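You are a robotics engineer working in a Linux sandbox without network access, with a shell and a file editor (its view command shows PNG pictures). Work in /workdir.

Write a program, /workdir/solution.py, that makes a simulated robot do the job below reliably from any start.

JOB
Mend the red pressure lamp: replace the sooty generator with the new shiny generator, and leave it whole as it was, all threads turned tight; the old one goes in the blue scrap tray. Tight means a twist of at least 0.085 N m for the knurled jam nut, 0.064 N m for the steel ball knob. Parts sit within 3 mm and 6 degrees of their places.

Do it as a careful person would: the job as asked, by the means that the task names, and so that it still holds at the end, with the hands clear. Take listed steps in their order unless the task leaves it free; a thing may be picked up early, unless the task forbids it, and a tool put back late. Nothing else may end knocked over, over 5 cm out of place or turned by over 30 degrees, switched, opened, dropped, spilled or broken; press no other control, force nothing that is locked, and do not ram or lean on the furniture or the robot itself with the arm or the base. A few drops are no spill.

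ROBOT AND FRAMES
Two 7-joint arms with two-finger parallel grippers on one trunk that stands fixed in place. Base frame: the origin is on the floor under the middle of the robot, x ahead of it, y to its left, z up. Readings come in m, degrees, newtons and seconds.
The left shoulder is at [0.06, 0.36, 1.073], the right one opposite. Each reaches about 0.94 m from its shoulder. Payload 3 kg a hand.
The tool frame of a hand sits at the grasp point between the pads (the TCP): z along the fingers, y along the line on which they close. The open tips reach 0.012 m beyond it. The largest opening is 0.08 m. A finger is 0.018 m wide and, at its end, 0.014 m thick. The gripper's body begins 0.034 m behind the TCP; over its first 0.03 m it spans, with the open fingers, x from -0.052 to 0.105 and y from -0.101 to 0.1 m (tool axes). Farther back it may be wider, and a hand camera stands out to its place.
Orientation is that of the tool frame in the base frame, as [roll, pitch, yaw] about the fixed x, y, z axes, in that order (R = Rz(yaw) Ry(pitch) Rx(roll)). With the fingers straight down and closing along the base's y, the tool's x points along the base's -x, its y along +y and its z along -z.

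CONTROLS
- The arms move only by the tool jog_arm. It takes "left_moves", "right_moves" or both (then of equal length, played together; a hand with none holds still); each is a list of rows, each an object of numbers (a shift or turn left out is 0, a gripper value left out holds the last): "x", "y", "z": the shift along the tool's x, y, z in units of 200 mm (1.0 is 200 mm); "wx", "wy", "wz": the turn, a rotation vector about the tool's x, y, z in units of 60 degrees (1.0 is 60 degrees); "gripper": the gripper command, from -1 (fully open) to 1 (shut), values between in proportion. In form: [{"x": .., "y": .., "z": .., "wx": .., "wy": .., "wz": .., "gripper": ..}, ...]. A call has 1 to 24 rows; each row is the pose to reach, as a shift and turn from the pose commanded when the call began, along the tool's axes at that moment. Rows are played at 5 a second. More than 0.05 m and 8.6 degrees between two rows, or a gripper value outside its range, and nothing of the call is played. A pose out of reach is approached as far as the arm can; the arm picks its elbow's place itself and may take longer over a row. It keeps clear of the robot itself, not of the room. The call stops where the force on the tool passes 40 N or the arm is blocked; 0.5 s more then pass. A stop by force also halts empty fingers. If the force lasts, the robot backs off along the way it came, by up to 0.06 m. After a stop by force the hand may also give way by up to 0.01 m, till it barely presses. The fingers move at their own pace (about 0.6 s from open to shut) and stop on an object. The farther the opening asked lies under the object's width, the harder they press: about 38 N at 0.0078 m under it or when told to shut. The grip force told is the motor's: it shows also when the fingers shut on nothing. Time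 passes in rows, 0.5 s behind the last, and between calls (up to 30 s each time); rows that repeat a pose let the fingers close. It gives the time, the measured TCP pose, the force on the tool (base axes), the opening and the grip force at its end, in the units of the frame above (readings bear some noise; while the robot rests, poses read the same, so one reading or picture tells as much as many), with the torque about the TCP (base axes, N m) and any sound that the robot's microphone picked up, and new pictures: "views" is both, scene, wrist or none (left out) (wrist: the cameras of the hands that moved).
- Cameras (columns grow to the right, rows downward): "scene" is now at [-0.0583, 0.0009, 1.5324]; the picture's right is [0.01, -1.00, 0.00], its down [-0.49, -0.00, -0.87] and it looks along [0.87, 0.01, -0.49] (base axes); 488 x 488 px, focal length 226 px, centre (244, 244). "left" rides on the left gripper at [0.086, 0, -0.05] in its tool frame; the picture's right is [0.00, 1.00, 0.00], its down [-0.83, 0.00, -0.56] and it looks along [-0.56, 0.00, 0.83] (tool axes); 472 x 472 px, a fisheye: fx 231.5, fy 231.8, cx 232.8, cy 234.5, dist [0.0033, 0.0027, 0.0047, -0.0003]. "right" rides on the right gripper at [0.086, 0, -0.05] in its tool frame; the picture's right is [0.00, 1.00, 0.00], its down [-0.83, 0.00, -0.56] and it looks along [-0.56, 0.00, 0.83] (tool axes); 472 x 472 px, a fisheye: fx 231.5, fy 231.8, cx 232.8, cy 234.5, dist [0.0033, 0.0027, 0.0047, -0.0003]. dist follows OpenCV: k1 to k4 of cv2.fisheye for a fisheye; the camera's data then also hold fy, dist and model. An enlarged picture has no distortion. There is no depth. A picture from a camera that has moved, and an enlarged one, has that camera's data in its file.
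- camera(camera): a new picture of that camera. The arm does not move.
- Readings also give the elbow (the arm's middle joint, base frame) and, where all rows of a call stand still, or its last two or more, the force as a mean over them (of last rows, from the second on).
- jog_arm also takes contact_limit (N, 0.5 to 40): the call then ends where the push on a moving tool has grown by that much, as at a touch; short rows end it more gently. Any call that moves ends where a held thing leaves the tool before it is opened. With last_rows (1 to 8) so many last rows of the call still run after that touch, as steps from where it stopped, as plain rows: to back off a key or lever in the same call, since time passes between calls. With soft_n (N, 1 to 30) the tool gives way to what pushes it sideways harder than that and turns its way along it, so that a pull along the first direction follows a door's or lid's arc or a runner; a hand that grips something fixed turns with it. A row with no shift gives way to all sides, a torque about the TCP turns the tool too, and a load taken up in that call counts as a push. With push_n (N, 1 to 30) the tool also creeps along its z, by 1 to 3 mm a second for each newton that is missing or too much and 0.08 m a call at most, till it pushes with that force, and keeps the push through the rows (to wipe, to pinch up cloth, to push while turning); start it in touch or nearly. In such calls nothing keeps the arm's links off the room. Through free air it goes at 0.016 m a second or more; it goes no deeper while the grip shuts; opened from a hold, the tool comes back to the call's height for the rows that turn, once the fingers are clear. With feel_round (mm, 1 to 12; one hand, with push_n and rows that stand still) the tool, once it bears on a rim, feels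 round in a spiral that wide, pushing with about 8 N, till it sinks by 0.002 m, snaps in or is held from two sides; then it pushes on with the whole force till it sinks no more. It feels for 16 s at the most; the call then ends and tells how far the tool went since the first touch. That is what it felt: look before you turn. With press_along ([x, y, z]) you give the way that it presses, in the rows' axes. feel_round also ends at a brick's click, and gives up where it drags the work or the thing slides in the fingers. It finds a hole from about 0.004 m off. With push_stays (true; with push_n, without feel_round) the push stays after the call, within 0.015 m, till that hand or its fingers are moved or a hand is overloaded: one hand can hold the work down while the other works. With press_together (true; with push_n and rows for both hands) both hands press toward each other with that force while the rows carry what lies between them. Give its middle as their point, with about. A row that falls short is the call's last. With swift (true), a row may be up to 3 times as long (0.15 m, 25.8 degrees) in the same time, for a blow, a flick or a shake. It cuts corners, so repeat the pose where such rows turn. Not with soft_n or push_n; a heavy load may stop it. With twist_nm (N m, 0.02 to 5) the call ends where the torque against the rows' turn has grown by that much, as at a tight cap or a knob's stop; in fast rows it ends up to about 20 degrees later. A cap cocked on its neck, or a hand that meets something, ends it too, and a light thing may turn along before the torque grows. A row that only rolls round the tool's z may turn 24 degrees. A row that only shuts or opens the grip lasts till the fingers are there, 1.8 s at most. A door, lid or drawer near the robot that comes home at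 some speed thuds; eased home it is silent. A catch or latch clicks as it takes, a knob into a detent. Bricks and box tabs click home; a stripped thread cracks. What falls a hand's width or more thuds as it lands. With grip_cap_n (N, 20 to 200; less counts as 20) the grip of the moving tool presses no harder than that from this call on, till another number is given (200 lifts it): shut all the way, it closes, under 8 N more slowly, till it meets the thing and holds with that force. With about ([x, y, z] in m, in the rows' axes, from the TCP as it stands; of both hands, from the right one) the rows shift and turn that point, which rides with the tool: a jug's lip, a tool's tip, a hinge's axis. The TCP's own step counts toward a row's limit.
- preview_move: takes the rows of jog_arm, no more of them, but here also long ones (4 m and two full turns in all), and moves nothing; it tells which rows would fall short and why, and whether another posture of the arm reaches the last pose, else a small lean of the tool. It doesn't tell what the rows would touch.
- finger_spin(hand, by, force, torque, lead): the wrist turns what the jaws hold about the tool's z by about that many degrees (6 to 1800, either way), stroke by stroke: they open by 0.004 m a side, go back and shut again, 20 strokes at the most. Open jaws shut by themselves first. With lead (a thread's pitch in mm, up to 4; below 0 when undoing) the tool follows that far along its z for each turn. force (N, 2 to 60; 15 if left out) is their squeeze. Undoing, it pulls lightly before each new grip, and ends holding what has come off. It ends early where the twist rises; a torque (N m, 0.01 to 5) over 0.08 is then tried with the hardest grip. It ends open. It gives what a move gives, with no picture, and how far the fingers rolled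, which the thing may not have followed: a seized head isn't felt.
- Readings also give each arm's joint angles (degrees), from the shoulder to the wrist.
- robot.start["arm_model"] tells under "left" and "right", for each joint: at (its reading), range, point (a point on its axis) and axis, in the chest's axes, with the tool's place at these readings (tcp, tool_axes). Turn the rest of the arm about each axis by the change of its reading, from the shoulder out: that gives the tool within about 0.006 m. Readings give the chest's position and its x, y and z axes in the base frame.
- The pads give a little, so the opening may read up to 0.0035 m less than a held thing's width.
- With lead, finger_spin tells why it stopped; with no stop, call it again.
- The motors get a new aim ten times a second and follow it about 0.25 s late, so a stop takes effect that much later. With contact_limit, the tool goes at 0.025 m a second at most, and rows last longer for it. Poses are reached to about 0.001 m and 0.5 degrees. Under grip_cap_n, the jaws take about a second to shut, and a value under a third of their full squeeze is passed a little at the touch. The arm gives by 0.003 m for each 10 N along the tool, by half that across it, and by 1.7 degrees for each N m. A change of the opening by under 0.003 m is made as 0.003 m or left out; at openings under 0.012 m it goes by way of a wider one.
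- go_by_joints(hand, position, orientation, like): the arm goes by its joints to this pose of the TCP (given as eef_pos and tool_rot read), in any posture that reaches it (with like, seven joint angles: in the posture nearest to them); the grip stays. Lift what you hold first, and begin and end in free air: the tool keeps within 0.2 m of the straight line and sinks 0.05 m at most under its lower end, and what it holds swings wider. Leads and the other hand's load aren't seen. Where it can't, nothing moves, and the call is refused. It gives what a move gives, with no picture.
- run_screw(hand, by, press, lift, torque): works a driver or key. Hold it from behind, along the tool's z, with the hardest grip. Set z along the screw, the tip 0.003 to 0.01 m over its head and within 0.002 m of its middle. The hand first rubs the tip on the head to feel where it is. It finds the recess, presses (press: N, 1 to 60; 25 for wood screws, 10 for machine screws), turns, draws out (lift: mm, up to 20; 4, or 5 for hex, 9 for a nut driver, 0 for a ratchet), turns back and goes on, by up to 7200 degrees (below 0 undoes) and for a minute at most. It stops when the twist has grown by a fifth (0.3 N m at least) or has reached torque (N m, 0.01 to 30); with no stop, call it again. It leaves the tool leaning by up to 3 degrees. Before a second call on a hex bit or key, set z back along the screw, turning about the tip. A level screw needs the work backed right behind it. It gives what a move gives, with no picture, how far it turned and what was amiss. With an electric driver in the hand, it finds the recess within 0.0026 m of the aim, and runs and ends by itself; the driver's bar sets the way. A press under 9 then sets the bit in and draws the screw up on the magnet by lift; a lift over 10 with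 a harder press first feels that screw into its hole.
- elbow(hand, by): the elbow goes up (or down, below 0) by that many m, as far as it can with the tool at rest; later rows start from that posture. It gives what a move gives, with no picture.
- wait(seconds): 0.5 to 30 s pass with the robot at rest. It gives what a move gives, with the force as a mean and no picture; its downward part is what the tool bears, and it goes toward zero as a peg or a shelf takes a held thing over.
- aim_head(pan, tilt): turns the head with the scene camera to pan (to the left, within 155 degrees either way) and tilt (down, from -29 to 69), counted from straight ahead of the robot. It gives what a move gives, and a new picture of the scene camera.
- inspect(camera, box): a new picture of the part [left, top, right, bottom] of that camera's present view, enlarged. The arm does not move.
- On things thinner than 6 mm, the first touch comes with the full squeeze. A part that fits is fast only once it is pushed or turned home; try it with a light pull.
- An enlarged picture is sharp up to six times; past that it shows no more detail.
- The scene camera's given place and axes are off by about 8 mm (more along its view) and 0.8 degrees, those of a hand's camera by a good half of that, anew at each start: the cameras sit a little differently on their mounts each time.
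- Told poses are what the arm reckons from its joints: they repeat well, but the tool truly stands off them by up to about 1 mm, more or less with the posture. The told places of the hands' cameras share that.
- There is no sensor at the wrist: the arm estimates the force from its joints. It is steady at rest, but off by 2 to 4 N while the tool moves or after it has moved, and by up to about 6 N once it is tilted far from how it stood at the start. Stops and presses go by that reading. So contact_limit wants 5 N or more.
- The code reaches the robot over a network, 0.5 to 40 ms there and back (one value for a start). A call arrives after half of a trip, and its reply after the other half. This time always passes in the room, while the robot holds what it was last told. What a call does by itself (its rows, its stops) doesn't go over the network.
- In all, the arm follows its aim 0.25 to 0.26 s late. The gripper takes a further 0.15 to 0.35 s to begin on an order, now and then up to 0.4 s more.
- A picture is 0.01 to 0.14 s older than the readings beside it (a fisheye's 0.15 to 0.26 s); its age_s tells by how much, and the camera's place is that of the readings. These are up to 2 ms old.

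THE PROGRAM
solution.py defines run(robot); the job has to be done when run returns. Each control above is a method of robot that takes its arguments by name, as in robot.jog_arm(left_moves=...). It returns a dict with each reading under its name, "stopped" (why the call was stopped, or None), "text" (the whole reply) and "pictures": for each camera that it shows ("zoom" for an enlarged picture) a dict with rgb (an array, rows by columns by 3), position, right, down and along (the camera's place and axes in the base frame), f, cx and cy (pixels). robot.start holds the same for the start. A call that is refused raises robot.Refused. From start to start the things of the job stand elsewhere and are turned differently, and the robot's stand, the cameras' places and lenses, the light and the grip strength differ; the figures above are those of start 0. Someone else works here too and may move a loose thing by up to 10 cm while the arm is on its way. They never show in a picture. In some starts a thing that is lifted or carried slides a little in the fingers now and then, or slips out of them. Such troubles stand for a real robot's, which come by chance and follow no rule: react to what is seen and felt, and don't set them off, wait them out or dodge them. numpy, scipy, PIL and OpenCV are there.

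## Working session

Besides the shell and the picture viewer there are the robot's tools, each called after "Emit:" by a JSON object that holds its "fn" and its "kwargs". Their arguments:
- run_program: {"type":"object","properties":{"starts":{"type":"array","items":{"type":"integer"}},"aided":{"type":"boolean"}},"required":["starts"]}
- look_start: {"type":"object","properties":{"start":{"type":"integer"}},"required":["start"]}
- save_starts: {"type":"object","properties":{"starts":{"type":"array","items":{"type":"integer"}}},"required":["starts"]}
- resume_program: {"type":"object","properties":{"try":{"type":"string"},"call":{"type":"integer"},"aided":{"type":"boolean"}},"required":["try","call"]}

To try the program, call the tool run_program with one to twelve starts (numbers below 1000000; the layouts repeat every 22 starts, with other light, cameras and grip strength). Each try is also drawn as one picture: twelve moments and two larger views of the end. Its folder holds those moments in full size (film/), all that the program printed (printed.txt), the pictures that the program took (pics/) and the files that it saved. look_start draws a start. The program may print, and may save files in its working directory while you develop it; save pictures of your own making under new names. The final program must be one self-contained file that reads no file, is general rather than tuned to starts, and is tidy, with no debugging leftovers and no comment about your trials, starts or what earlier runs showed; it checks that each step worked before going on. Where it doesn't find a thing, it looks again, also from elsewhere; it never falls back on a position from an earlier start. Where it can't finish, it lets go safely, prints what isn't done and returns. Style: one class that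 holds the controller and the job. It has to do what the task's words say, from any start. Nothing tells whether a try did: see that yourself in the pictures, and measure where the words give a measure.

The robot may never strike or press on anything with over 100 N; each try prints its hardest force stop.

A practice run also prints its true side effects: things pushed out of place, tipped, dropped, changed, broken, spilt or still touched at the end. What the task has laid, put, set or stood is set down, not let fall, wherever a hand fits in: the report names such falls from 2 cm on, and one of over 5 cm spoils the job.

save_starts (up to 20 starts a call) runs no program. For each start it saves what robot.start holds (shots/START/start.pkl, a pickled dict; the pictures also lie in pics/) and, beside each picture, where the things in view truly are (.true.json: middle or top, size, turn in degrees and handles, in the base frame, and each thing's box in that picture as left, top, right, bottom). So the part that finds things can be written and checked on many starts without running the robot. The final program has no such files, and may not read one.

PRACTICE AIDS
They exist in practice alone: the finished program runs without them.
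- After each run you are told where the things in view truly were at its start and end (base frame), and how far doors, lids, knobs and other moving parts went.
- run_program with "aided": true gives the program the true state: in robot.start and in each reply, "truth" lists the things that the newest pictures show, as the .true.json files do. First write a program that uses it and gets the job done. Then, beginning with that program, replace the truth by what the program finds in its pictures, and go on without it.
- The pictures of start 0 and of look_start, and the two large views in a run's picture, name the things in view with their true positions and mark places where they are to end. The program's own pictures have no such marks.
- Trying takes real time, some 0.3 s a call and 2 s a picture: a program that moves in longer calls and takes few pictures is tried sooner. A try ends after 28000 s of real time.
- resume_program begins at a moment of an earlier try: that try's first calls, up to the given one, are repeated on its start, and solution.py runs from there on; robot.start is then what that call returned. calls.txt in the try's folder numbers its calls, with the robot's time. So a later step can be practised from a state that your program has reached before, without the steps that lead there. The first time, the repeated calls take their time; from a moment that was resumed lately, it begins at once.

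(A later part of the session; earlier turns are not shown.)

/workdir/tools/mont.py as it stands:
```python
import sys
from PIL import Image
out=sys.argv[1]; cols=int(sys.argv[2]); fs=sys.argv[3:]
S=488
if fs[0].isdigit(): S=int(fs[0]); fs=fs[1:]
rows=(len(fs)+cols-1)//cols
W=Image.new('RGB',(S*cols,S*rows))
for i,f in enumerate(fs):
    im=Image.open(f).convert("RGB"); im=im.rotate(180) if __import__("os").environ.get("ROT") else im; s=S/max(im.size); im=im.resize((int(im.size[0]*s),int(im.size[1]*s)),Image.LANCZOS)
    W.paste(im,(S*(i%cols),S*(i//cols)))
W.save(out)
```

```bash
cd /workdir; sed -n 850,1265p dev/final.py
```

```text
    def confirm(self, name, place):
        """Backs off from a part that has been let go, and checks that it stands at its place."""
        self.places[name] = place
        self.rise(PARTS[name].hover, step=.015)
        self.spot(name)
        if not self.is_near(name, place, .004):
            raise RuntimeError(f'the {name} does not stand where it was put')

    def release(self):
        name = self.open_fingers()
        self.confirm(name, self.places[name])

    def park(self, yaw, entry=.025, landmark=None):
        self.put(self.parking, yaw, entry, landmark)
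        self.release()

    # ------------------------------------------------------------ threads and the snap

    def spin(self, by, **options):
        """Turns what is between the fingers with the wrist. Returns why it stopped, or ''."""
        yaw, joint = self.aims['left'][0], self.now['left_joint angles'][6]
        reply = self.call('finger_spin', hand='left', by=by, lead=float(np.sign(by) * THREAD_PITCH * 1000), **options)
        self.aims['left'] = self.heading('left', yaw + self.now['left_joint angles'][6] - joint), 0
        return reply['stopped'] or ''

    def is_on_thread(self, name):
        return self.places[name][2] < self.mouth(name)[2] - .002

    def comes_free(self, name):
        """Grips a part that has been unscrewed and tries it with a light pull. Lets go if it is still caught."""
        point = self.tcp()
        self.grasp(name)
        if self.rise(.008, step=.002, contact_limit=6):
            return True
        self.move(point)
        self.open_fingers()
        return False

    def unscrew_knob(self):
        loose = not self.is_on_thread('knob')
        for _ in range(6):
            if loose or 'come off' in self.spin(-1080):
                self.places['knob'] = level(self.places['knob'], self.tcp()[2] - PARTS['knob'].grip)
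                if self.comes_free('knob'):
                    return
            loose = False
        raise RuntimeError('the knob does not come off')

    def nut_yaws(self):
        """The ends of a stroke on the nut, on the side where the wrist never comes straight."""
        first = bearing(self.places['stub'] - SHOULDERS['left']) + 17 - 180
        return first, first + STROKE

    def track_lamp(self):
        """Notes how the lamp has turned about the nut. Returns by how much."""
        before, stub = self.lamp_yaw(), self.places['stub']
        self.find('gallery', .015)
        self.places['stub'] = stub
        return abs(wrap(self.lamp_yaw() - before))

    def unscrew_nut(self):
        """The generator stands in the way of the palm, so the tilted hand turns the nut from the side."""
        nut, (first, last) = PARTS['nut'], self.nut_yaws()
        point, lead = self.tcp() - .001 * UP, THREAD_PITCH * 1.25 * STROKE / 360
        self.places['stub'] = level(self.places['nut'], self.board[2])
        for strokes in (22 * self.is_on_thread('nut'), 3, 3, 3):
            for _ in range(strokes):
                self.move(point, first, turn=8.3)
                self.grip(0, force=20)
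                point[2] = min(point[2] + lead, self.mouth('nut')[2] + nut.grip)
                self.move(point, last, turn=7.3)
                self.grip(nut.opening)
            self.track_lamp()
            self.places['nut'] = self.mouth('nut')
            self.move(self.mouth('nut') + nut.grip * UP)
            if self.comes_free('nut'):
                return
        raise RuntimeError('the nut does not come off')

    def twist(self, angle, within):
        """Turns the nut clockwise while pressing the lamp down. Returns whether it resisted within some angle."""
        path = [(.0035, 0), (.007, 0), (.007, 0)] + [(.007, turn) for turn in np.linspace(0, angle, 9)[1:]]
        down, (yaw, tilt) = self.tool().T @ -UP, self.aims['left']
        rows = [jog_row(depth * down, turn * down) for depth, turn in path + [(.007, angle), (0, angle)]]
        resisted = not self.jog(rows, twist_nm=.25)
        self.aims['left'] = self.heading('left', yaw), tilt
        return resisted and yaw - self.aims['left'][0] < within

    def twists_tight(self):
        """Twists the nut on. It is tight if it resists and then twice more at once, or if it takes the lamp along."""
        return self.twist(STROKE / 3, STROKE) and self.twist(12, 8) and self.twist(12, 8) or self.track_lamp() > 12

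    def screw_nut(self):
        """Runs the nut most of the way down with quick strokes, and the rest with twists that feel for its end."""
        nut, (first, last) = PARTS['nut'], self.nut_yaws()
        point, lead = self.mouth('nut') + (nut.grip - .001) * UP, THREAD_PITCH * 1.25 * STROKE / 360
        self.places['nut'] = self.seat('nut')
        for _ in range(16):
            self.move(point, last, turn=8.3)
            self.grip(0, force=20)
            point -= lead * UP
            self.move(point - .0007 * UP, first, turn=7.3)
            self.grip(nut.opening)
        self.track_lamp()
        for _ in range(14):
            self.move(level(point, self.seat('nut')[2] + nut.grip), last, turn=8.3)
            self.grip(0)
            tight = any(self.twists_tight() for _ in range(3))
            self.grip(nut.opening)
            if tight:
                return
        raise RuntimeError('the nut does not tighten')

    def pull_burner(self):
        """Pulls the burner out of its snap while the right hand holds the lamp down."""
        self.grasp('burner')
        point = self.on_lamp(-.014, -.037, .130)
        try:
            self.move(point - .08 * toward(40) + .025 * UP, 40, 60, 'right', opening=0)
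            self.move(point + .009 * UP, hand='right', contact_limit=7)
            if self.move(point - .008 * UP, hand='right', step=.002, contact_limit=5):
                raise RuntimeError("the right hand does not feel the lamp's deck")
            self.rise(-.003, 'right')
            self.rise(.012, step=.002)
        finally:
            self.rest_right()

    def push_burner(self):
        for force in (26, 28, 30):
            if 'snap' in self.call('jog_arm', left_moves=[{'x': 0}] * 14, push_n=force)['text']:
                return True
        return False

    # ------------------------------------------------------------ the steps of the job

    def survey(self):
        """Finds the lamp, measures the camera's mount on its hood, and finds how the board lies."""
        self.move(RIGHT_REST, 40, 30, 'right')
        for y in (.15, 0, .3):
            self.move(np.array([.55, y, LOOKOUT]), 0, 15)
            overview = self.look(np.array([.7, y, .9]), .8)
            closer = [self.look(eye + way, .4) for eye, way in red_patches(overview, self.mount)]
            guess = find_hood(closer, self.mount)
            if guess is not None:
                self.move(level(guess, LOOKOUT))
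                hood = find_hood([self.look(guess, .25)], self.mount)
                if hood is not None and np.linalg.norm(hood - guess) < .025:
                    break
        else:
            raise RuntimeError('the red lamp is nowhere to be seen')
        self.board = self.calibrate(hood) - PARTS['hood'].seat * UP
        board = locate(overview, MODELS['board'], self.board, [.015, .015, 0, 0, 0, 45], self.mount)[0]
        if board.support < MODELS['board']['least']:
            raise RuntimeError('the repair board is not under the lamp')
        self.board_yaw = self.burner_yaw = bearing(board.turn[:, 0])
        self.places = dict(gallery=self.board, stud=self.board, stub=self.on_board(-STUB_RADIUS, 0, 0),
                           block=self.on_board(*BLOCK))
        self.places.update({name: self.seat(name) for name in PARTS})
        self.places['new generator'] = self.parking('new generator')
        self.tray = find_tray(overview, self.board[2] + TRAY_RIM)

    def calibrate(self, hood):
        """Finds the mount with which pictures from all round agree on the hood's place, and returns that place."""
        shape, views, feet = MODELS['hood'], [], []
        for yaw, tilt, place in CALIBRATION_POSES:
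            self.move(hood + place, yaw, tilt)
            view = self.look(hood + shape['middle'] * UP, shape['size'])
            fit = locate(view, shape, hood, [.02] * 3, self.mount)[0]
            if fit.support > shape['least']:
                views.append(view)
                feet.append(fit.foot)
                hood = np.mean(feet, axis=0)
        if len(views) < 5:
            raise RuntimeError('the hood is not seen from enough sides')
        equations = np.vstack([np.hstack([np.eye(3), -view['tool']]) for view in views])
        hood, shift = np.linalg.lstsq(equations, np.concatenate(feet), rcond=None)[0].reshape(2, 3)
        state = np.r_[hood, 0, 0, 0, self.mount[:3] + shift, self.mount[3:]]
        state = refine(views, shape, state, state, np.repeat([.01, 0, .01, 1], 3), (6, 4, 3, 2, 1.5, 1.5))
        self.mount = state[6:]
        return state[:3]

    def remove_knob(self):
        self.take('knob', 0)
        self.park(self.board_yaw - 75)

    def remove_hood(self):
        self.take('hood', self.board_yaw - 45)
        self.park(self.board_yaw - 70)

    def measure_lamp_yaw(self):
        """The burner shows how the lamp is turned, and so where the parts under it are."""
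        self.travel(self.seat('burner') + .18 * UP, self.board_yaw)
        self.spot('burner')
        self.places['stub'] = self.places['gallery'] - STUB_RADIUS * toward(self.burner_yaw)
        self.places.update({name: self.seat(name) for name in ('cup', 'nut', 'old generator')})

    def remove_globe(self):
        self.take('globe', self.lamp_yaw() - 140, -45)
        self.park(self.board_yaw - 150, .04, 'block')

    def lead_burner(self, place, yaw):
        """Takes the burner between the socket and the block, low and round the generator."""
        height = self.board[2] + .141
        self.lift(height)
        turned = self.aims['left'][0] + wrap(yaw - bearing((self.tool() @ self.held['left'].turn)[:, 0]))
        self.carry(self.on_lamp(.03, .03, .141), turned, step=.02)
        self.carry(level(place('burner'), height), step=.02)
        self.burner_yaw = yaw

    def remove_burner(self):
        self.take('burner', self.burner_yaw)
        self.lead_burner(self.parking, self.board_yaw)
        self.set_down(self.parking, .05, 'block')
        self.release()

    def remove_cup(self):
        if not self.held['left']:
            self.travel(self.seat('cup') + .09 * UP, self.lamp_yaw())
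            self.spot('gallery')
            if apart(self.places['cup'], self.seat('cup')) < .01:
                self.places['cup'] = self.seat('cup')
        self.take('cup', self.lamp_yaw())
        self.park(self.lamp_yaw() + 25)

    def remove_nut(self):
        self.take('nut', self.nut_yaws()[0], -45)
        self.park(self.lamp_yaw() - 120)

    def draw_generator(self, name):
        """The right hand draws the generator out of the lamp from the side."""
        if name in self.lost:
            self.rest_right()
            self.spot(name)
        else:
            self.places[name] = self.seat(name)
        self.rest_left()
        point = self.grip_point(name, 50)
        self.move(point - .07 * toward(50) + .028 * UP, 50, 60, 'right', opening=.03)
        self.move(point - .03 * toward(50) + .003 * UP, 50, 70, 'right')
        self.move(point, hand='right')
        self.grasp(name, 'right')
        self.rise(.04, 'right', step=.005)
        self.move(point - .13 * toward(60) + .05 * UP, hand='right')

    def lies_in_tray(self, name):
        """Whether a part that was lost over the tray is seen in it."""
        self.rest_left()
        tray = self.look_for_tray()
        return apart(self.places[name], tray.middle) < TRAY_SIDES[1] / 2 and tray.covered > COVERED

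    def scrap_generator(self):
        name = 'old generator'
        if name not in self.lost or not self.lies_in_tray(name):
            if not self.held['right']:
                self.draw_generator(name)
            self.lay_in_tray(name)
        del self.places[name]
        self.rest_right()

    def look_for_tray(self):
        for place in ((-.06, -.19, .24), (0, -.25, .3), (-.03, -.12, .3)):
            self.move(level(self.tcp('right'), max(self.tcp('right')[2], self.board[2] + .2)), hand='right')
            self.move(self.on_board(*place), 40, 0, 'right')
            tray = self.see_tray(level(self.tcp('right'), self.board[2]), .45)
            if tray:
                return tray
        raise RuntimeError('the blue tray is nowhere to be seen')

    def see_tray(self, point, size=.25):
        return find_tray(self.look(point, size, 'right'), self.board[2] + TRAY_RIM)

    def tray_pose(self, tray):
        """TCP and yaw at which the right hand has most room to lay the generator along the tray's middle."""
        yaws = [30 + wrap(2 * (tray.yaw - 30)) / 2 + turn for turn in (0, 15, -15, 30, -30, -180, -165, -195)]
        poses = [(tray.middle + along * toward(yaw), yaw, 2e-5 * abs(yaw - yaws[0]) + .1 * abs(along - .016))
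                 for yaw in yaws if yaw > -150 for along in (.016, .008, .024)]
        return max(poses, key=lambda pose: self.room('right', pose[0], attitude(pose[1], -12), .02) - pose[2])[:2]

    def lay_in_tray(self, name):
        """Lays the generator from the right hand in the tray, and checks that it is seen there."""
        tray = self.look_for_tray()
        for _ in range(4):
            point, yaw = self.tray_pose(tray)
            self.move(point + .15 * UP, yaw, -12, 'right')
            self.move(point + .06 * UP, hand='right')
            expected, tray = tray, self.see_tray(tray.middle) or self.look_for_tray()
            if apart(tray.middle, expected.middle) < .015 and apart(self.tcp('right'), point) < .01:
                break
            self.rise(.09, 'right')
        else:
            raise RuntimeError('the tray does not stay in one place')
        point += tray.middle - expected.middle
        self.move(point + .02 * UP, hand='right', contact_limit=8)
        if not any(not self.move(point - .012 * UP, hand='right', step=.002, contact_limit=5)
                   and self.tcp('right')[2] < point[2] + .01 for _ in range(2)):
            raise RuntimeError("the generator does not reach the tray's floor")
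        self.rise(.0015, 'right')
        self.held['right'] = None
        self.grip(.018, 'right')
        self.rise(.13, 'right', step=.02)
        self.tray = self.see_tray(tray.middle)
        if not self.tray or self.tray.covered < COVERED:
            self.places[name] = self.ground(point)
            self.lost.add(name)
            raise RuntimeError(f'the {name} is not seen in the tray')

    def fit_generator(self):
        self.take('new generator', 60)
        self.put(self.seat, 60 + self.lamp_yaw() - self.board_yaw, .033, 'stub')
        self.release()

    def fit_nut(self):
        self.take('nut', self.lamp_yaw() - 120, -45)
        self.put(self.mouth, self.nut_yaws()[1], .087, 'gallery')
        self.open_fingers()
        cup_parked = not self.is_astray('cup')
        self.screw_nut()
        self.confirm('nut', self.seat('nut'))
        self.places['stub'] = level(self.places['nut'], self.board[2])
        self.track_lamp()
        if cup_parked:
            self.places['cup'] = self.parking('cup')
        self.rest_left()

    def fit_cup(self):
        self.take('cup', self.lamp_yaw() + 25)
        self.put(self.seat, self.lamp_yaw(), .063, 'gallery')
        self.release()

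    def fit_burner(self):
        self.take('burner', self.burner_yaw)
        self.lead_burner(self.mouth, self.lamp_yaw())
        self.set_down(self.mouth, .026, 'gallery')
        snapped = self.push_burner()
        self.open_fingers()
        self.jog([jog_row(-.04 * UP, np.zeros(3))])
        self.move(self.seat('burner') + .15 * UP)
        self.confirm('burner', self.seat('burner'))
        if not snapped:
            raise RuntimeError('the burner does not snap home')
        self.places['stud'] = level(self.places['burner'], self.board[2])

    def fit_globe(self):
        self.take('globe', self.board_yaw - 150, -45)
        self.put(self.seat, self.lamp_yaw() - 140, .04, 'gallery')
        self.release()

    def fit_hood(self):
        self.take('hood', self.board_yaw - 70)
        self.put(self.seat, self.lamp_yaw() - 45, .03)
        self.release()
        self.rest_left()

    def fit_knob(self):
        self.take('knob', self.board_yaw - 75)
        self.put(self.mouth, 0, .014, 'stud')
        self.held['left'] = None
        if not any('twist' in self.spin(1080, torque=.1) for _ in range(5)):
            raise RuntimeError('the knob does not tighten')
        self.confirm('knob', self.seat('knob'))
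        self.rest_left()

    # ------------------------------------------------------------ the job

    def recover(self):
        """Opens fingers that are shut on anything but their part, and takes an empty right hand aside."""
        for hand, held in self.held.items():
            if not held and self.now[hand + '_gripper_force'] > 5:
                self.grip(min(self.now[hand + '_opening'] + .011, .08), hand)
        if self.board is not None and not self.held['right']:
            self.rest_right()

    def let_go(self):
        """Sets down whatever is held, at its parking place or else on what lies beneath, and clears the hands."""
        with suppress(RuntimeError, self.robot.Refused):
            if self.held['left']:
                self.park(self.aims['left'][0])
        for hand in SHOULDERS:
            with suppress(RuntimeError, self.robot.Refused):
                if self.held[hand]:
                    self.move(level(self.tcp(hand), self.board[2]), hand=hand, contact_limit=6)
                    self.open_fingers(hand)
        with suppress(RuntimeError, self.robot.Refused):
            self.recover()
            if self.places:
                self.rest_left()

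    def attempt(self, what, step):
        for again in range(4):
            try:
                if again:
                    self.recover()
                step()
                return True
            except (RuntimeError, self.robot.Refused) as trouble:
                print(f'Trying to {what}: {trouble}')
        return False

    def run(self):
        steps = [('find the lamp', self.survey), ('take off the knob', self.remove_knob),
                 ('take off the hood', self.remove_hood), ('see how the lamp is turned', self.measure_lamp_yaw),
                 ('take off the globe', self.remove_globe), ('pull the burner', self.remove_burner),
                 ('take off the cup', self.remove_cup), ('unscrew the jam nut', self.remove_nut),
                 ('scrap the sooty generator', self.scrap_generator), ('fit the new generator', self.fit_generator),
                 ('tighten the jam nut', self.fit_nut), ('fit the cup', self.fit_cup),
                 ('fit the burner', self.fit_burner), ('fit the globe', self.fit_globe),
                 ('fit the hood', self.fit_hood), ('tighten the knob', self.fit_knob)]
        while steps and self.attempt(*steps[0]):
            del steps[0]
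        if steps:
            self.let_go()
        print('Not done: ' + ', '.join(what for what, _ in steps) if steps else 'The lamp is mended.')


def run(robot):
    Mender(robot).run()
```

```bash
cd /workdir; cat tools/lg.sh; cat dev/wrap.py; cat tools/build.py; ls runs | tail -20; grep -n push_n runs/050_start48/calls.txt | cut -c1-200; cat runs/050_start48/printed.txt | tail -20
```

```text
#!/bin/bash
# lg.sh run_folder [first_line last_line]: the log without the fits of weak support
grep -v "^   see.* sup \(-\|0\.[0-3]\|0\.4[0-4]\)" runs/$1/log.txt | sed -e 's/ q \[[^]]*\]//' -e 's/ moved \[[^]]*\]//' -e "s/{'contact_limit': \([0-9]*\)}/c\1/" -e "s/{'grip_cap_n': \([0-9]*\)}/g\1/" -e 's/ jog_//' -e 's/\.[0-9]\([],]\)/\1/g' -e 's/STOP stopped in row/STOP/' | cut -c1-150 | sed -n "${2:-1},${3:-80}p"


# ---- development logging
import pickle as _pickle, copy as _copy, traceback as _tb, time as _time
_RESUME = {}
_NAMES = {'knob': 'steel ball knob', 'hood': 'red enamel hood', 'globe': 'dusty glass globe', 'burner': 'tarnished burner', 'cup': 'preheater cup',
          'nut': 'knurled jam nut', 'old generator': 'sooty generator', 'new generator': 'shiny generator', 'gallery': 'red lamp fount', 'board': 'red lamp fount',
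          'stud': 'tarnished burner', 'stub': 'red lamp fount'}
_D = SimpleNamespace(n=0, pic=0, T={}, fresh=set(), lines=[], states=[], job=None, fits=[], best=[])


def lean(turn):
    return np.degrees(np.arccos(np.clip(turn[2, 2], -1, 1)))


def _say(*a):
    _D.lines.append(' '.join(str(x) for x in a))


def _mm(v):
    return np.round(np.asarray(v) * 1000, 1).tolist()


def _rel(p):
    return _mm(p - _D.job.board) if _D.job.board is not None else _mm(p)


def _foot(name):
    t = _D.T.get(_NAMES.get(name))
    if not t or _NAMES[name] not in _D.fresh or 'foot_top_z' not in t:
        return None
    p = np.array([*t['centre'][:2], t['foot_top_z'][0]])
    if name in ('burner', 'stud'):
        p += .0127 * toward(t['yaw'] + 90)
    if name == 'stub':
        p -= .027 * toward(t['yaw'] + 90)
    if name in ('stud', 'stub', 'gallery', 'board'):
        p[2] = .832
    return p


_call0 = Mender.call


def _call(self, control, **k):
    try:
        r = _call0(self, control, **k)
    except Exception as e:
        _say('REFUSED', control, e)
        raise
    _D.n += 1
    if control == 'inspect':
        _D.pic += 1
    if r.get('truth') and control == 'inspect':
        _D.fresh = {t['name'] for t in r['truth']}
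        _D.T.update({t['name']: t for t in r['truth']})
    h = 'right' if 'right_moves' in k else 'left'
    if control not in ('inspect', 'wait'):
        n = self.now
        _say(_D.n, n['time_s'], control[:4], h[0], len(k.get(h + '_moves', [])), {a: b for a, b in k.items() if 'moves' not in a and a not in ('position', 'orientation', 'like', 'hand')} or '',
             _rel(self.tcp(h)), round(self.heading(h)), 'F', np.round(n[h + '_ft_force']).astype(int).tolist(), 'op', round(n[h + '_opening'] * 1000, 1), round(n[h + '_gripper_force']),
             'q', np.round(n[h + '_joint angles']).astype(int).tolist(), 'STOP ' + r['stopped'][:150] if r['stopped'] else '')
    for l in r['text'].split('\n'):
        if 'heard' in l or 'reach' in l or 'left the' in l or 'short' in l:
            _say('   !!', _D.n, l[:200])
    return r


Mender.call = _call
_locate0 = locate


def locate(view, shape, foot, spread, mount, *a):
    fits = _locate0(view, shape, foot, spread, mount, *a)
    if not fits:
        return fits
    name = next(k for k, v in MODELS.items() if v['rings'] is shape['rings'] and v['tint'] == shape['tint'])
    t, f = _foot(name), fits[0]
    _D.best.append((round(float(f.support), 2), round(float(f.foot[2]), 2)))
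    if _D.job.board is not None or len(a) == 0:
        held = bool(_D.job.held['left'] and _D.job.held['left'].name == name)
        _say('   see', _D.n, 'pic', _D.pic, name, 'held' * held, _rel(f.foot), 'sup %.2f' % f.support, 'lean %.0f az %.0f' % (lean(f.turn), bearing(f.turn[:, 2])) if lean(f.turn) > 9 else '', 'moved', _mm(f.foot - foot), 'yaw %.1f' % bearing(f.turn[:, 0]) if name in ('burner', 'board') else '',
             *(('err', _mm(f.foot - t), 'true yaw', round(_D.T[_NAMES[name]]['yaw'] + 90, 1), 'tilt', _D.T[_NAMES[name]].get('tilt')) if t is not None else ()))
        _D.fits.append(dict(n=_D.n, pic=_D.pic, name=name, held=held, guess=foot, spread=spread, foot=f.foot, sup=f.support, true=t, mount=mount, tcp=view['tcp'], op=_D.job.now['left_opening'], turn=shape['turn']))
    return fits


_tray0 = find_tray


def find_tray(view, z):
    t = _tray0(view, z)
    _say('   tray', _D.n, 'pic', _D.pic, t and (_rel(t.middle), round(t.yaw), round(t.covered, 3), round(t.misfit, 3)), _D.T.get('scrap'))
    return t


_hood0 = find_hood


def find_hood(views, mount):
    c = _time.process_time(); _D.best = []
    h = _hood0(views, mount)
    _say('   hood', _D.n, len(views), h is not None and _mm(h - _foot('hood')) if _foot('hood') is not None else h, sorted(_D.best)[::-1][:12], 'cpu %.1f' % (_time.process_time() - c))
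    return h


_attempt0 = Mender.attempt


def _save(self, what, tag):
    state = {k: _copy.deepcopy(v) for k, v in vars(self).items() if k not in ('robot', 'now', 'lenses')}
    state['lenses'] = {h: dict({k: self.lenses[h][k] for k in ('f', 'cx', 'cy')}, rgb=[0] * len(self.lenses[h]['rgb'])) for h in SHOULDERS}
    _D.what = what
    _D.states.append(dict(what=what, tag=tag, n=_D.n, t=self.now['time_s'], state=state))


_lift0 = Mender.lift


def _lift(self, height):
    _save(self, _D.what, 'lift')
    _lift0(self, height)


Mender.lift = _lift


def _attempt(self, what, step):
    if _RESUME:
        if what != _RESUME['what'] and not _RESUME.get('on'):
            return True
        _RESUME['on'] = True
    if _STOP and _STOP in what:
        raise SystemError('stop')
    _save(self, what, 'start')
    _say('=====', what, 'call', _D.n, 'cpu %.0f' % _time.process_time())

    def logged():
        try:
            step()
        except Exception as e:
            _say('TROUBLE', repr(e))
            print('   (call %d)' % _D.n)
            _save(self, what, 'trouble')
            raise
    return _attempt0(self, what, logged)


Mender.attempt = _attempt


def run(robot):
    job = _D.job = Mender(robot)
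    for saved in _SAVED:
        if abs(saved['t'] - robot.start['time_s']) < .3 and robot.start['time_s'] > 0:
            _RESUME.update(saved)
            vars(job).update(saved['state'])
            _D.n = saved['n']
            exec(_PATCH)
            if saved.get('tag') == 'trouble':
                job.recover()
            break
    try:
        job.run()
    except SystemError:
        pass
    except Exception:
        print(_tb.format_exc()[-900:])
    finally:
        print('calls', _D.n, 't', job.now['time_s'])
        open('log.txt', 'w').write('\n'.join(_D.lines) + '\n')
        _pickle.dump(dict(states=_D.states, fits=_D.fits), open('log.pkl', 'wb'))


# build.py [run_folder:step-substring[:tag[:index]] ...]  -> solution.py with logging (and resume states)
import sys,pickle,base64,os
saved=[]; E=os.environ
for a in sys.argv[1:]:
    d,w,tag,i=(a.split(':')+['start','0'][len(a.split(':'))-2:])[:4]
    st=[s for s in pickle.load(open(d+'/log.pkl','rb'))['states'] if w in s['what'] and s.get('tag','start')==tag][int(i)]
    if 'AT' in E:
        st['n']=int(E['AT']); st['t']=float(next(l for l in open(d+'/calls.txt') if l.split()[0]==E['AT']).split()[1]); st['tag']='trouble'
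    if 'T' in E:
        st['n'],st['t']=int(E['T'].split(':')[0]),float(E['T'].split(':')[1]); st['tag']='lift'
    print(d,st['what'],'call',st['n'],'t',st['t']); saved.append(st)
open('/workdir/solution.py','w').write(open('/workdir/dev/final.py').read()+open('/workdir/dev/wrap.py').read()+(open(E["EXTRA"]).read() if "EXTRA" in E else "")+"_STOP = %r\n_PATCH = %r\n"%(E.get("STOP"),E.get("PATCH",""))+"import base64 as _b\n_SAVED = _pickle.loads(_b.b64decode(%r))\n"%base64.b64encode(pickle.dumps(saved)))
049_start39
049_start41
049_start55
050_start20
050_start21
050_start37
050_start44
050_start45
050_start46
050_start47
050_start48
050_start52
050_start56
050_start60
050_start62
051_start46
051_start48
052_start46
053_start46
054_start46
Trying to fit the burner: the burner slipped out of the fingers
Trying to fit the burner: the burner is not between the fingers
Trying to fit the burner: the burner does not stand where it was put
Trying to fit the burner: the burner is not seen standing anywhere
Not done: fit the burner, fit the globe, fit the hood, tighten the knob
```

```bash
cd /workdir; grep -n "fit the burner" runs/051_start48/log.txt; n=$(grep -n "===== fit the burner" runs/051_start48/log.txt | cut -d: -f1); sed -n "$n,+50p" runs/051_start48/log.txt | cut -c1-230; sed -n 530,600p runs/050_start48/calls.txt | cut -c1-170
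```

```text
501:===== fit the burner call 516 cpu 23
===== fit the burner call 516 cpu 23
517 972.9 jog_ l 2  [-27.3, -2.7, 290.4] 0 F [2, 0, 1] op 37.5 0 q [15, 11, 10, 96, -2, 72, 25] 
518 974.4 jog_ l 5  [54.6, 160.3, 289.5] 0 F [1, 0, 0] op 20.6 0 q [5, 18, 3, 87, -1, 75, 8] 
519 975.6 jog_ l 3  [54.9, 160.7, 179.3] 1 F [1, 0, 0] op 20.6 0 q [5, 22, 3, 98, -1, 60, 9] 
   see 521 pic 74 burner  [54.7, 160.7, 3.0] sup 0.76  moved [0.2, -0.0, 0.0] yaw 0.4 err [0.2, 1.2, 0.5] true yaw 0.0 tilt 0
522 978.1 jog_ l 1  [54.8, 161.1, 166.5] 1 F [1, 0, 1] op 20.6 0 q [5, 22, 3, 99, -1, 59, 9] 
523 979.9 jog_ l 1 {'contact_limit': 7} [54.6, 160.4, 132.7] 0 F [0, 0, 1] op 20.6 0 q [5, 25, 3, 101, -2, 55, 9] 
524 980.6 jog_ l 1  [54.5, 160.5, 135.0] 1 F [1, 0, 2] op 20.6 0 q [5, 24, 3, 100, -2, 55, 10] 
525 981.9 jog_ l 1 {'grip_cap_n': 200} [54.5, 160.4, 135.0] 1 F [1, 0, 2] op 5.6 42 q [5, 24, 3, 100, -2, 55, 9] 
526 983.9 jog_ l 7 {'contact_limit': 12} [54.3, 160.6, 164.5] 0 F [1, 2, 0] op 5.6 41 q [5, 22, 3, 99, -1, 59, 9] 
527 986.0 jog_ l 8  [54.9, 161.5, 273.0] 1 F [1, 0, 0] op 5.6 41 q [5, 18, 3, 89, -1, 73, 9] 
   see 529 pic 75 burner held [54.6, 160.6, 141.0] sup 0.71  moved [-0.1, -0.1, 0.0] yaw 0.2 err [0.1, 0.2, 0.5] true yaw 0.0 tilt 0
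   see 529 pic 75 burner held [54.7, 160.6, 141.0] sup 0.71  moved [-0.1, -0.1, 9.0] yaw 0.2 err [0.2, 0.2, 0.4] true yaw 0.0 tilt 0
   see 529 pic 75 burner held [54.8, 160.6, 141.0] sup 0.71  moved [0.0, -0.1, 5.0] yaw 0.2 err [0.3, 0.2, 0.5] true yaw 0.0 tilt 0
530 989.9 jog_ l 7  [28.7, 27.5, 272.9] 0 F [1, 2, 0] op 5.6 41 q [14, 19, 7, 88, -2, 73, 21] 
531 991.0 jog_ l 3  [-1.5, -3.3, 273.4] 0 F [1, -1, 0] op 5.6 41 q [16, 16, 8, 92, -2, 72, 24] 
532 991.8 jog_ l 1 {'contact_limit': 8} [-0.2, -2.4, 271.7] 0 F [2, -1, 0] op 5.6 41 q [16, 16, 8, 92, -2, 72, 25] 
   see 534 pic 76 burner held [0.1, -2.7, 139.9] sup 0.55  moved [-0.0, -0.0, -0.0] yaw -0.3 err [0.6, 0.1, 0.3] true yaw -1.0 tilt 0
   see 534 pic 76 burner held [0.3, -2.7, 139.6] sup 0.55  moved [0.2, -0.0, 8.7] yaw -0.3 err [0.8, 0.0, 0.1] true yaw -1.0 tilt 0
   see 534 pic 76 burner held [9.3, -2.7, 136.8] sup 0.64  moved [9.2, 0.0, 1.9] yaw -0.8 err [9.8, 0.1, -2.7] true yaw -1.0 tilt 0
   see 535 pic 77 gallery  [-0.5, -3.2, 0.0] sup 0.64  moved [0.4, -0.3, 0.0]  err [0.7, 0.4, 0.5] true yaw -1.0 tilt 0
536 994.5 jog_ l 1 {'contact_limit': 10} [-1.0, -3.0, 272.5] 0 F [2, -1, 1] op 5.6 41 q [16, 16, 8, 92, -3, 72, 25] 
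537 996.0 jog_ l 5 {'contact_limit': 6} [-0.7, -3.8, 254.8] 0 F [0, 1, 0] op 5.6 41 q [16, 17, 8, 94, -2, 69, 25] 
538 997.7 jog_ l 8 {'contact_limit': 5} [-0.0, -3.0, 246.2] 0 F [1, -1, 0] op 5.6 41 q [16, 17, 8, 95, -2, 68, 25] STOP stopped in row 6 (left hand): the force on the tool changed by as much as was asked; the commanded pose now li
539 1001.0 jog_ l 14 {'push_n': 26} [0.1, -3.0, 244.9] 0 F [-4, 2, 25] op 5.6 41 q [16, 17, 8, 96, -3, 67, 25] 
   !! 539 heard: snap
540 1002.8 jog_ l 1 {'grip_cap_n': 200} [-0.0, -2.8, 244.9] 0 F [0, 1, 0] op 20.6 0 q [16, 17, 8, 96, -3, 67, 25] 
541 1003.5 jog_ l 1  [-0.2, -2.7, 268.3] 0 F [0, 0, 0] op 20.6 0 q [16, 16, 8, 92, -2, 71, 25] 
542 1004.2 jog_ l 1  [-0.4, -2.7, 263.8] 0 F [1, 1, 0] op 20.6 0 q [16, 16, 8, 93, -2, 71, 25] 
543 1005.4 jog_ l 3  [-0.0, -3.4, 308.7] 0 F [1, 1, 0] op 20.6 0 q [16, 16, 8, 87, -2, 77, 24] 
   see 545 pic 78 burner  [0.1, -2.8, 113.0] sup 0.74  moved [0.6, 0.4, 0.0] yaw -0.0 err [0.7, 1.0, 0.5] true yaw -1.0 tilt 0
===== fit the globe call 545 cpu 27
546 1011.7 jog_ l 20  [30.2, 200.1, 311.3] -150 F [2, 0, -1] op 12.4 0 q [0, -2, 7, 121, -51, 34, -105] 
547 1013.0 jog_ l 4  [30.7, 199.7, 158.5] -150 F [1, 1, -1] op 12.4 0 q [0, 11, 5, 124, -79, 25, -76] 
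   see 549 pic 79 globe  [54.5, 159.5, 0.0] sup 0.92  moved [0.1, 0.2, 0.0]  err [-0.2, 1.0, 0.5] true yaw -7.0 tilt 0
550 1014.8 jog_ l 1  [30.3, 200.5, 140.0] -150 F [0, 0, 0] op 12.4 0 q [1, 13, 4, 124, -83, 25, -72] 
551 1017.0 jog_ l 2 {'contact_limit': 7} [30.9, 200.3, 97.5] -150 F [2, 1, 0] op 12.4 0 q [2, 18, 4, 122, -90, 25, -64] 
552 1017.7 jog_ l 1  [31.0, 200.4, 97.8] -150 F [2, 1, 0] op 12.4 0 q [2, 18, 4, 122, -90, 25, -64] 
553 1019.5 jog_ l 1 {'grip_cap_n': 30} [31.0, 200.5, 97.8] -150 F [2, 1, 1] op 4.2 25 q [2, 18, 3, 122, -90, 25, -64] 
554 1021.4 jog_ l 7 {'contact_limit': 12} [30.5, 201.3, 128.0] -150 F [2, 0, -3] op 4.2 25 q [1, 15, 4, 123, -85, 25, -70] 
555 1025.5 jog_ l 18  [32.6, 200.9, 388.0] -150 F [2, 0, -3] op 4.2 25 q [1, -5, 7, 115, -42, 40, -115] 
   see 557 pic 80 globe held [57.4, 161.3, 290.6] sup 0.90  moved [1.4, 1.2, 0.2]  err [-0.4, 0.8, 0.1] true yaw -5.0 tilt 0
   see 557 pic 80 globe held [57.4, 161.3, 290.7] sup 0.90  moved [1.4, 1.2, 9.3]  err [-0.4, 0.9, 0.2] true yaw -5.0 tilt 0
   see 557 pic 80 globe held [57.5, 161.5, 290.8] sup 0.90  moved [1.5, 1.4, 5.4]  err [-0.3, 1.0, 0.3] true yaw -5.0 tilt 0
558 1028.2 jog_ l 5  [-32.3, 32.0, 389.6] -140 F [1, 1, -2] op 4.2 26 q [11, -2, 20, 108, -46, 66, -92] 
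559 1034.3 jog_ l 4 {'contact_limit': 8} [-31.2, 31.7, 251.2] -140 F [0, 0, -2] op 4.2 25 q [11, 4, 20, 119, -56, 55, -77] 
   see 561 pic 81 globe held [-0.5, -3.3, 153.7] sup 0.84  moved [-0.1, 0.2, 0.1]  err [-0.3, 1.3, 1.2] true yaw 5.0 tilt 0
   see 561 pic 81 globe held [-0.5, -3.3, 153.7] sup 0.84  moved [-0.1, 0.2, 9.2]  err [-0.3, 1.3, 1.2] true yaw 5.0 tilt 0
   see 561 pic 81 globe held [-0.4, -3.2, 153.7] sup 0.84  moved [0.0, 0.3, 5.1]  err [-0.2, 1.3, 1.2] true yaw 5.0 tilt 0
   see 562 pic 82 gallery  [0.5, -2.9, 0.0] sup 0.60  moved [1.0, 0.3, 0.0]  err [1.7, 0.7, 0.5] true yaw -1.0 tilt 0
563 1036.3 jog_ l 1 {'contact_limit': 10} [-30.4, 31.4, 250.1] -140 F [0, 0, -3] op 4.2 26 q [11, 4, 20, 119, -57, 55, -76] 
530 993.6 s inspect
531 994.7 s jog_arm
532 996.2 s jog_arm
533 997.3 s jog_arm
534 998.3 s wait
535 998.3 s inspect
536 999.8 s jog_arm
537 1001.6 s jog_arm
538 1002.3 s jog_arm
539 1003.4 s jog_arm
540 1005.6 s jog_arm
541 1007.6 s wait
542 1008.7 s jog_arm
543 1009.7 s wait
544 1009.7 s inspect
545 1011.7 s jog_arm
546 1012.7 s wait
547 1012.7 s inspect
548 1014.3 s jog_arm
549 1016.1 s jog_arm
550 1016.8 s jog_arm
551 1018.3 s jog_arm
552 1019.4 s jog_arm
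553 1020.4 s wait
554 1020.4 s inspect
555 1022.5 s jog_arm
556 1023.5 s wait
557 1023.5 s inspect
558 1025.0 s jog_arm
559 1026.8 s jog_arm
560 1027.5 s jog_arm
561 1028.6 s jog_arm
562 1030.5 s jog_arm
563 1032.6 s jog_arm
564 1033.6 s wait
565 1033.6 s inspect
566 1036.5 s jog_arm
567 1037.6 s jog_arm
568 1038.3 s jog_arm
569 1039.3 s wait
570 1039.3 s inspect
571 1040.3 s inspect
572 1041.1 s jog_arm
573 1042.6 s jog_arm
574 1045.1 s jog_arm
575 1047.0 s jog_arm
576 1050.3 s jog_arm
577 1053.7 s jog_arm
578 1055.3 s jog_arm
579 1056.2 s jog_arm
580 1056.9 s jog_arm
581 1058.0 s jog_arm
582 1059.0 s wait
583 1059.0 s inspect
584 1060.6 s jog_arm
585 1061.6 s wait
586 1061.6 s inspect
587 1063.0 s jog_arm
588 1064.8 s jog_arm
589 1065.5 s jog_arm
590 1066.7 s jog_arm
591 1070.9 s jog_arm
592 1075.4 s jog_arm
593 1077.6 s jog_arm
594 1078.3 s jog_arm
595 1080.2 s jog_arm
596 1080.9 s jog_arm
597 1082.0 s jog_arm
598 1082.7 s jog_arm
599 1085.0 s jog_arm
600 1086.4 s jog_arm
```

```bash
cd /workdir; cat dev/bh11.py; cat dev/bh2.py; cat dev/ov.py; sed -n 600,690p runs/050_start48/calls.txt | awk '{printf "%s %s %s; ", $1,$2,$4}'; ls runs/050_start48/pics | tail -50 | tr '\n' ' '
```

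```text
from bh2 import *
import time
M=MODELS['burner']
def go(o):
    v=vw(o); shape=dict(M,turn=o['turn'],yaw=bearing(o['turn'][:,0]))
    return [locate(v,shape,o['guess']-d*UP,sp,o['mount'],40000)[0] for d,sp in BURNER_SLIDES]
k=int(sys.argv[1]); R=[]
for o in (X+[o for o in D if o['run']=='049_start41' and 40<o['pic']<55])[k::2]:
    t=time.process_time(); fs=go(o); print(line(o,fs)[4:],'yaw %.0f'%bearing((o['turn'].T@fs[2].turn)[:,0]),'%.1fs'%(time.process_time()-t))
for o in [o for o in D if o['run']!='049_start41'][k::2]:
    s,d,f=go(o); R.append([s.support,d.support-s.support,f.support-max(s.support,d.support)]+[x for q in (s,d,f) for x in (o['turn'].T@(q.foot-o['guess'])*1000)[[0,2]]]+[tip(o,f)])
np.set_printoptions(precision=2,suppress=True,linewidth=150); print(np.percentile(R,[0,10,50,90,100],axis=0))
from ov import *
D=pickle.load(open('/workdir/dev/bh.pkl','rb'))
def vw(o):
    j=json.load(open(o['file'][:-3]+'json')); j['rgb']=cv2.imread(o['file'])[...,::-1].copy()
    return make_view(j,o['tcp'],o['op'],o['mount'])
def extra(run,ref,ns):
    m=next(o['mount'] for o in D if o['run']==ref); r=[]
    for n in ns:
        f=f'/workdir/runs/{run}/pics/{n}_zoom.png'; j=json.load(open(f[:-3]+'json'))
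        tool=Rotation.from_matrix(np.array([j[a] for a in ('right','down','along')]).T@CAMERA_AXES).as_matrix()
        tcp=np.array(j['position'])-tool@CAMERA_PLACE
        turn=tool@np.diag([-1.,1,-1])
        r.append(dict(run=run,pic=n,file=f,tcp=tcp,op=.0055,mount=m,guess=tcp-.131*turn[:,2],turn=turn,true=None,tilt=None))
    return r
X=extra('050_start46','051_start46',[560,566,572,576,582,695,762,767])+extra('050_start48','051_start48',[601,606,640,646,655,663])
def fits(o,shape=None,slides=SLIDES):
    v=vw(o); yaw=bearing(o['turn'][:,0])
    shape=dict(shape or MODELS['burner'],turn=o['turn'],yaw=yaw,middle=.131)
    return v,shape,[locate(v,shape,o['guess']-drop*UP,[.002,.002,span,0,tip,5],o['mount'])[0] for drop,span,tip in slides]
def tip(o,f):
    z=o['turn'].T@f.turn[:,2]; return np.degrees(np.arctan2(z[0],z[2]))
def line(o,fs):
    return '%s %d '%(o['run'],o['pic'])+' | '.join('%.2f %s %.1f'%(f.support,np.round(o['turn'].T@(f.foot-o['guess'])*1000,1).tolist(),tip(o,f)) for f in fs)
if __name__=='__main__':
    ims=[]
    for o in X+[o for o in D if o['run']=='045_start1']:
        v,shape,fs=fits(o); print(line(o,fs))
        if o['pic'] in (566,77): ims+=[overlay(v,shape,f,o['mount'],700) for f in fs[1:]]
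    save(ims,2)
from rs import *
def overlay(v,shape,fit,mount,size=500):
    px,n,w,sh=drawn(v,dict(shape,turn=fit.turn),np.r_[fit.foot,0,0,0,mount][None])
    px,n,w=px[0],n[0],w[0]; ok=w>.5
    seen=sample(v['edges'],px[None])[0]; m=seen[:,0]*(n[:,0]**2-n[:,1]**2)+seen[:,1]*2*n[:,0]*n[:,1]
    c=px[ok].mean(0); h=np.abs(px[ok]-c).max()*1.4; k=size/(2*h)
    im=cv2.warpAffine(v['rgb'],np.array([[k,0,k*(h-c[0])],[0,k,k*(h-c[1])]]),(size,size),flags=cv2.INTER_CUBIC)
    for p,mm in zip(px[ok],m[ok]): cv2.circle(im,tuple(np.round((p-c+h)*k).astype(int).tolist()),2,(0,255,0) if mm>.5 else (255,0,255) if mm<0 else (0,128,255),-1)
    cv2.putText(im,'%.2f'%fit.support,(5,20),0,.7,(255,255,255),2)
    return im
def save(ims,cols=4):
    while len(ims)%cols: ims.append(ims[0]*0)
    cv2.imwrite('/tmp/m.png',np.vstack([np.hstack(ims[i:i+cols]) for i in range(0,len(ims),cols)])[...,::-1])
if __name__=='__main__':
    L,fs=load('runs/041_start18'); j=job(L,'tighten the jam'); j.fallen['nut']=np.eye(3); ims=[]
    for pic in (51,56,61,71):
        v=view(L,fs,pic); j.look=lambda *a:v
        _,fits=j.sight('nut',j.on_board(-.025,-.115,0),.008)
        f=next(f for f in fits if abs(bearing(f.turn[:,2])-56)<5)
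        ims.append(overlay(v,MODELS['nut'],f,j.mount,400))
    save(ims)
600 1086.4 jog_arm; 601 1087.1 jog_arm; 602 1088.1 wait; 603 1088.1 inspect; 604 1090.0 jog_arm; 605 1091.2 jog_arm; 606 1092.3 jog_arm; 607 1093.1 jog_arm; 608 1094.1 wait; 609 1094.1 inspect; 610 1094.9 inspect; 611 1095.7 jog_arm; 612 1097.2 jog_arm; 613 1099.3 jog_arm; 614 1100.7 jog_arm; 615 1101.4 jog_arm; 616 1102.4 wait; 617 1102.4 inspect; 618 1103.2 inspect; 619 1104.0 jog_arm; 620 1105.5 jog_arm; 621 1107.6 jog_arm; 622 1109.0 jog_arm; 623 1109.7 jog_arm; 624 1110.7 wait; 625 1110.7 inspect; 626 1111.5 inspect; 627 1112.3 jog_arm; 628 1113.8 jog_arm; 629 1115.6 jog_arm; 630 1118.9 jog_arm; 631 1122.2 jog_arm; 632 1125.5 jog_arm; 633 1127.6 jog_arm; 634 1128.3 jog_arm; 635 1129.0 jog_arm; 636 1130.2 jog_arm; 637 1131.2 wait; 638 1131.2 inspect; 639 1132.6 jog_arm; 640 1136.9 jog_arm; 641 1137.6 jog_arm; 642 1138.6 wait; 643 1138.6 inspect; 644 1139.4 inspect; 645 1143.9 inspect; 646 1144.5 inspect; 647 1145.1 inspect; 648 1145.7 inspect; 649 1150.5 inspect; 650 1151.3 inspect; 651 1152.0 inspect; 652 1152.8 inspect; 653 1155.2 inspect; 654 1155.5 inspect; 655 1155.7 inspect; 656 1158.3 jog_arm; 657 1159.0 jog_arm; 658 1160.0 wait; 659 1160.0 inspect; 660 1160.7 inspect; 661 1164.2 inspect; 662 1164.9 inspect; 663 1165.7 inspect; 664 1166.3 inspect; 665 1170.5 inspect; 666 1171.2 inspect; 667 1171.9 inspect; 668 1172.4 inspect; 669 1176.9 inspect; 670 1177.4 inspect; 671 1177.9 inspect; 672 1180.1 jog_arm; 673 1180.8 jog_arm; 674 1181.8 wait; 675 1181.8 inspect; 676 1182.5 inspect; 677 1186.1 inspect; 678 1186.7 inspect; 679 1187.1 inspect; 680 1187.7 inspect; 681 1192.2 inspect; 682 1192.9 inspect; 683 1193.6 inspect; 684 1194.3 inspect; 685 1197.0 inspect; 686 1197.7 inspect; 687 1198.5 inspect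; 688 1201.7 jog_arm; 689 1202.4 jog_arm; 690 1203.4 wait; 715_zoom.json 715_zoom.png 716_zoom.json 716_zoom.png 717_zoom.json 717_zoom.png 718_zoom.json 718_zoom.png 719_zoom.json 719_zoom.png 720_zoom.json 720_zoom.png 721_zoom.json 721_zoom.png 722_zoom.json 722_zoom.png 723_zoom.json 723_zoom.png 724_zoom.json 724_zoom.png 725_zoom.json 725_zoom.png 726_zoom.json 726_zoom.png 730_zoom.json 730_zoom.png 731_zoom.json 731_zoom.png 732_zoom.json 732_zoom.png 733_zoom.json 733_zoom.png 734_zoom.json 734_zoom.png 735_zoom.json 735_zoom.png 736_zoom.json 736_zoom.png 737_zoom.json 737_zoom.png 738_zoom.json 738_zoom.png 739_zoom.json 739_zoom.png 740_zoom.json 740_zoom.png 741_zoom.json 741_zoom.png 742_zoom.json 742_zoom.png 
```

```bash
cd /workdir; ls runs/050_start48/pics/*.png | sed 's/.*\///;s/_zoom.png//' | awk '$1>560 && $1<690' | tr '\n' ' '; python3 tools/mont.py /tmp/m.png 4 380 $(for n in 570 575 583 586 593 601 606 620 623 640 676 677; do ls runs/050_start48/pics/${n}_zoom.png 2>/dev/null; done)
```

```text
566 571 580 583 590 593 601 606 607 620 623 640 646 647 655 656 663 664 676 681 682 683 684 685 686 687 688 689 
```

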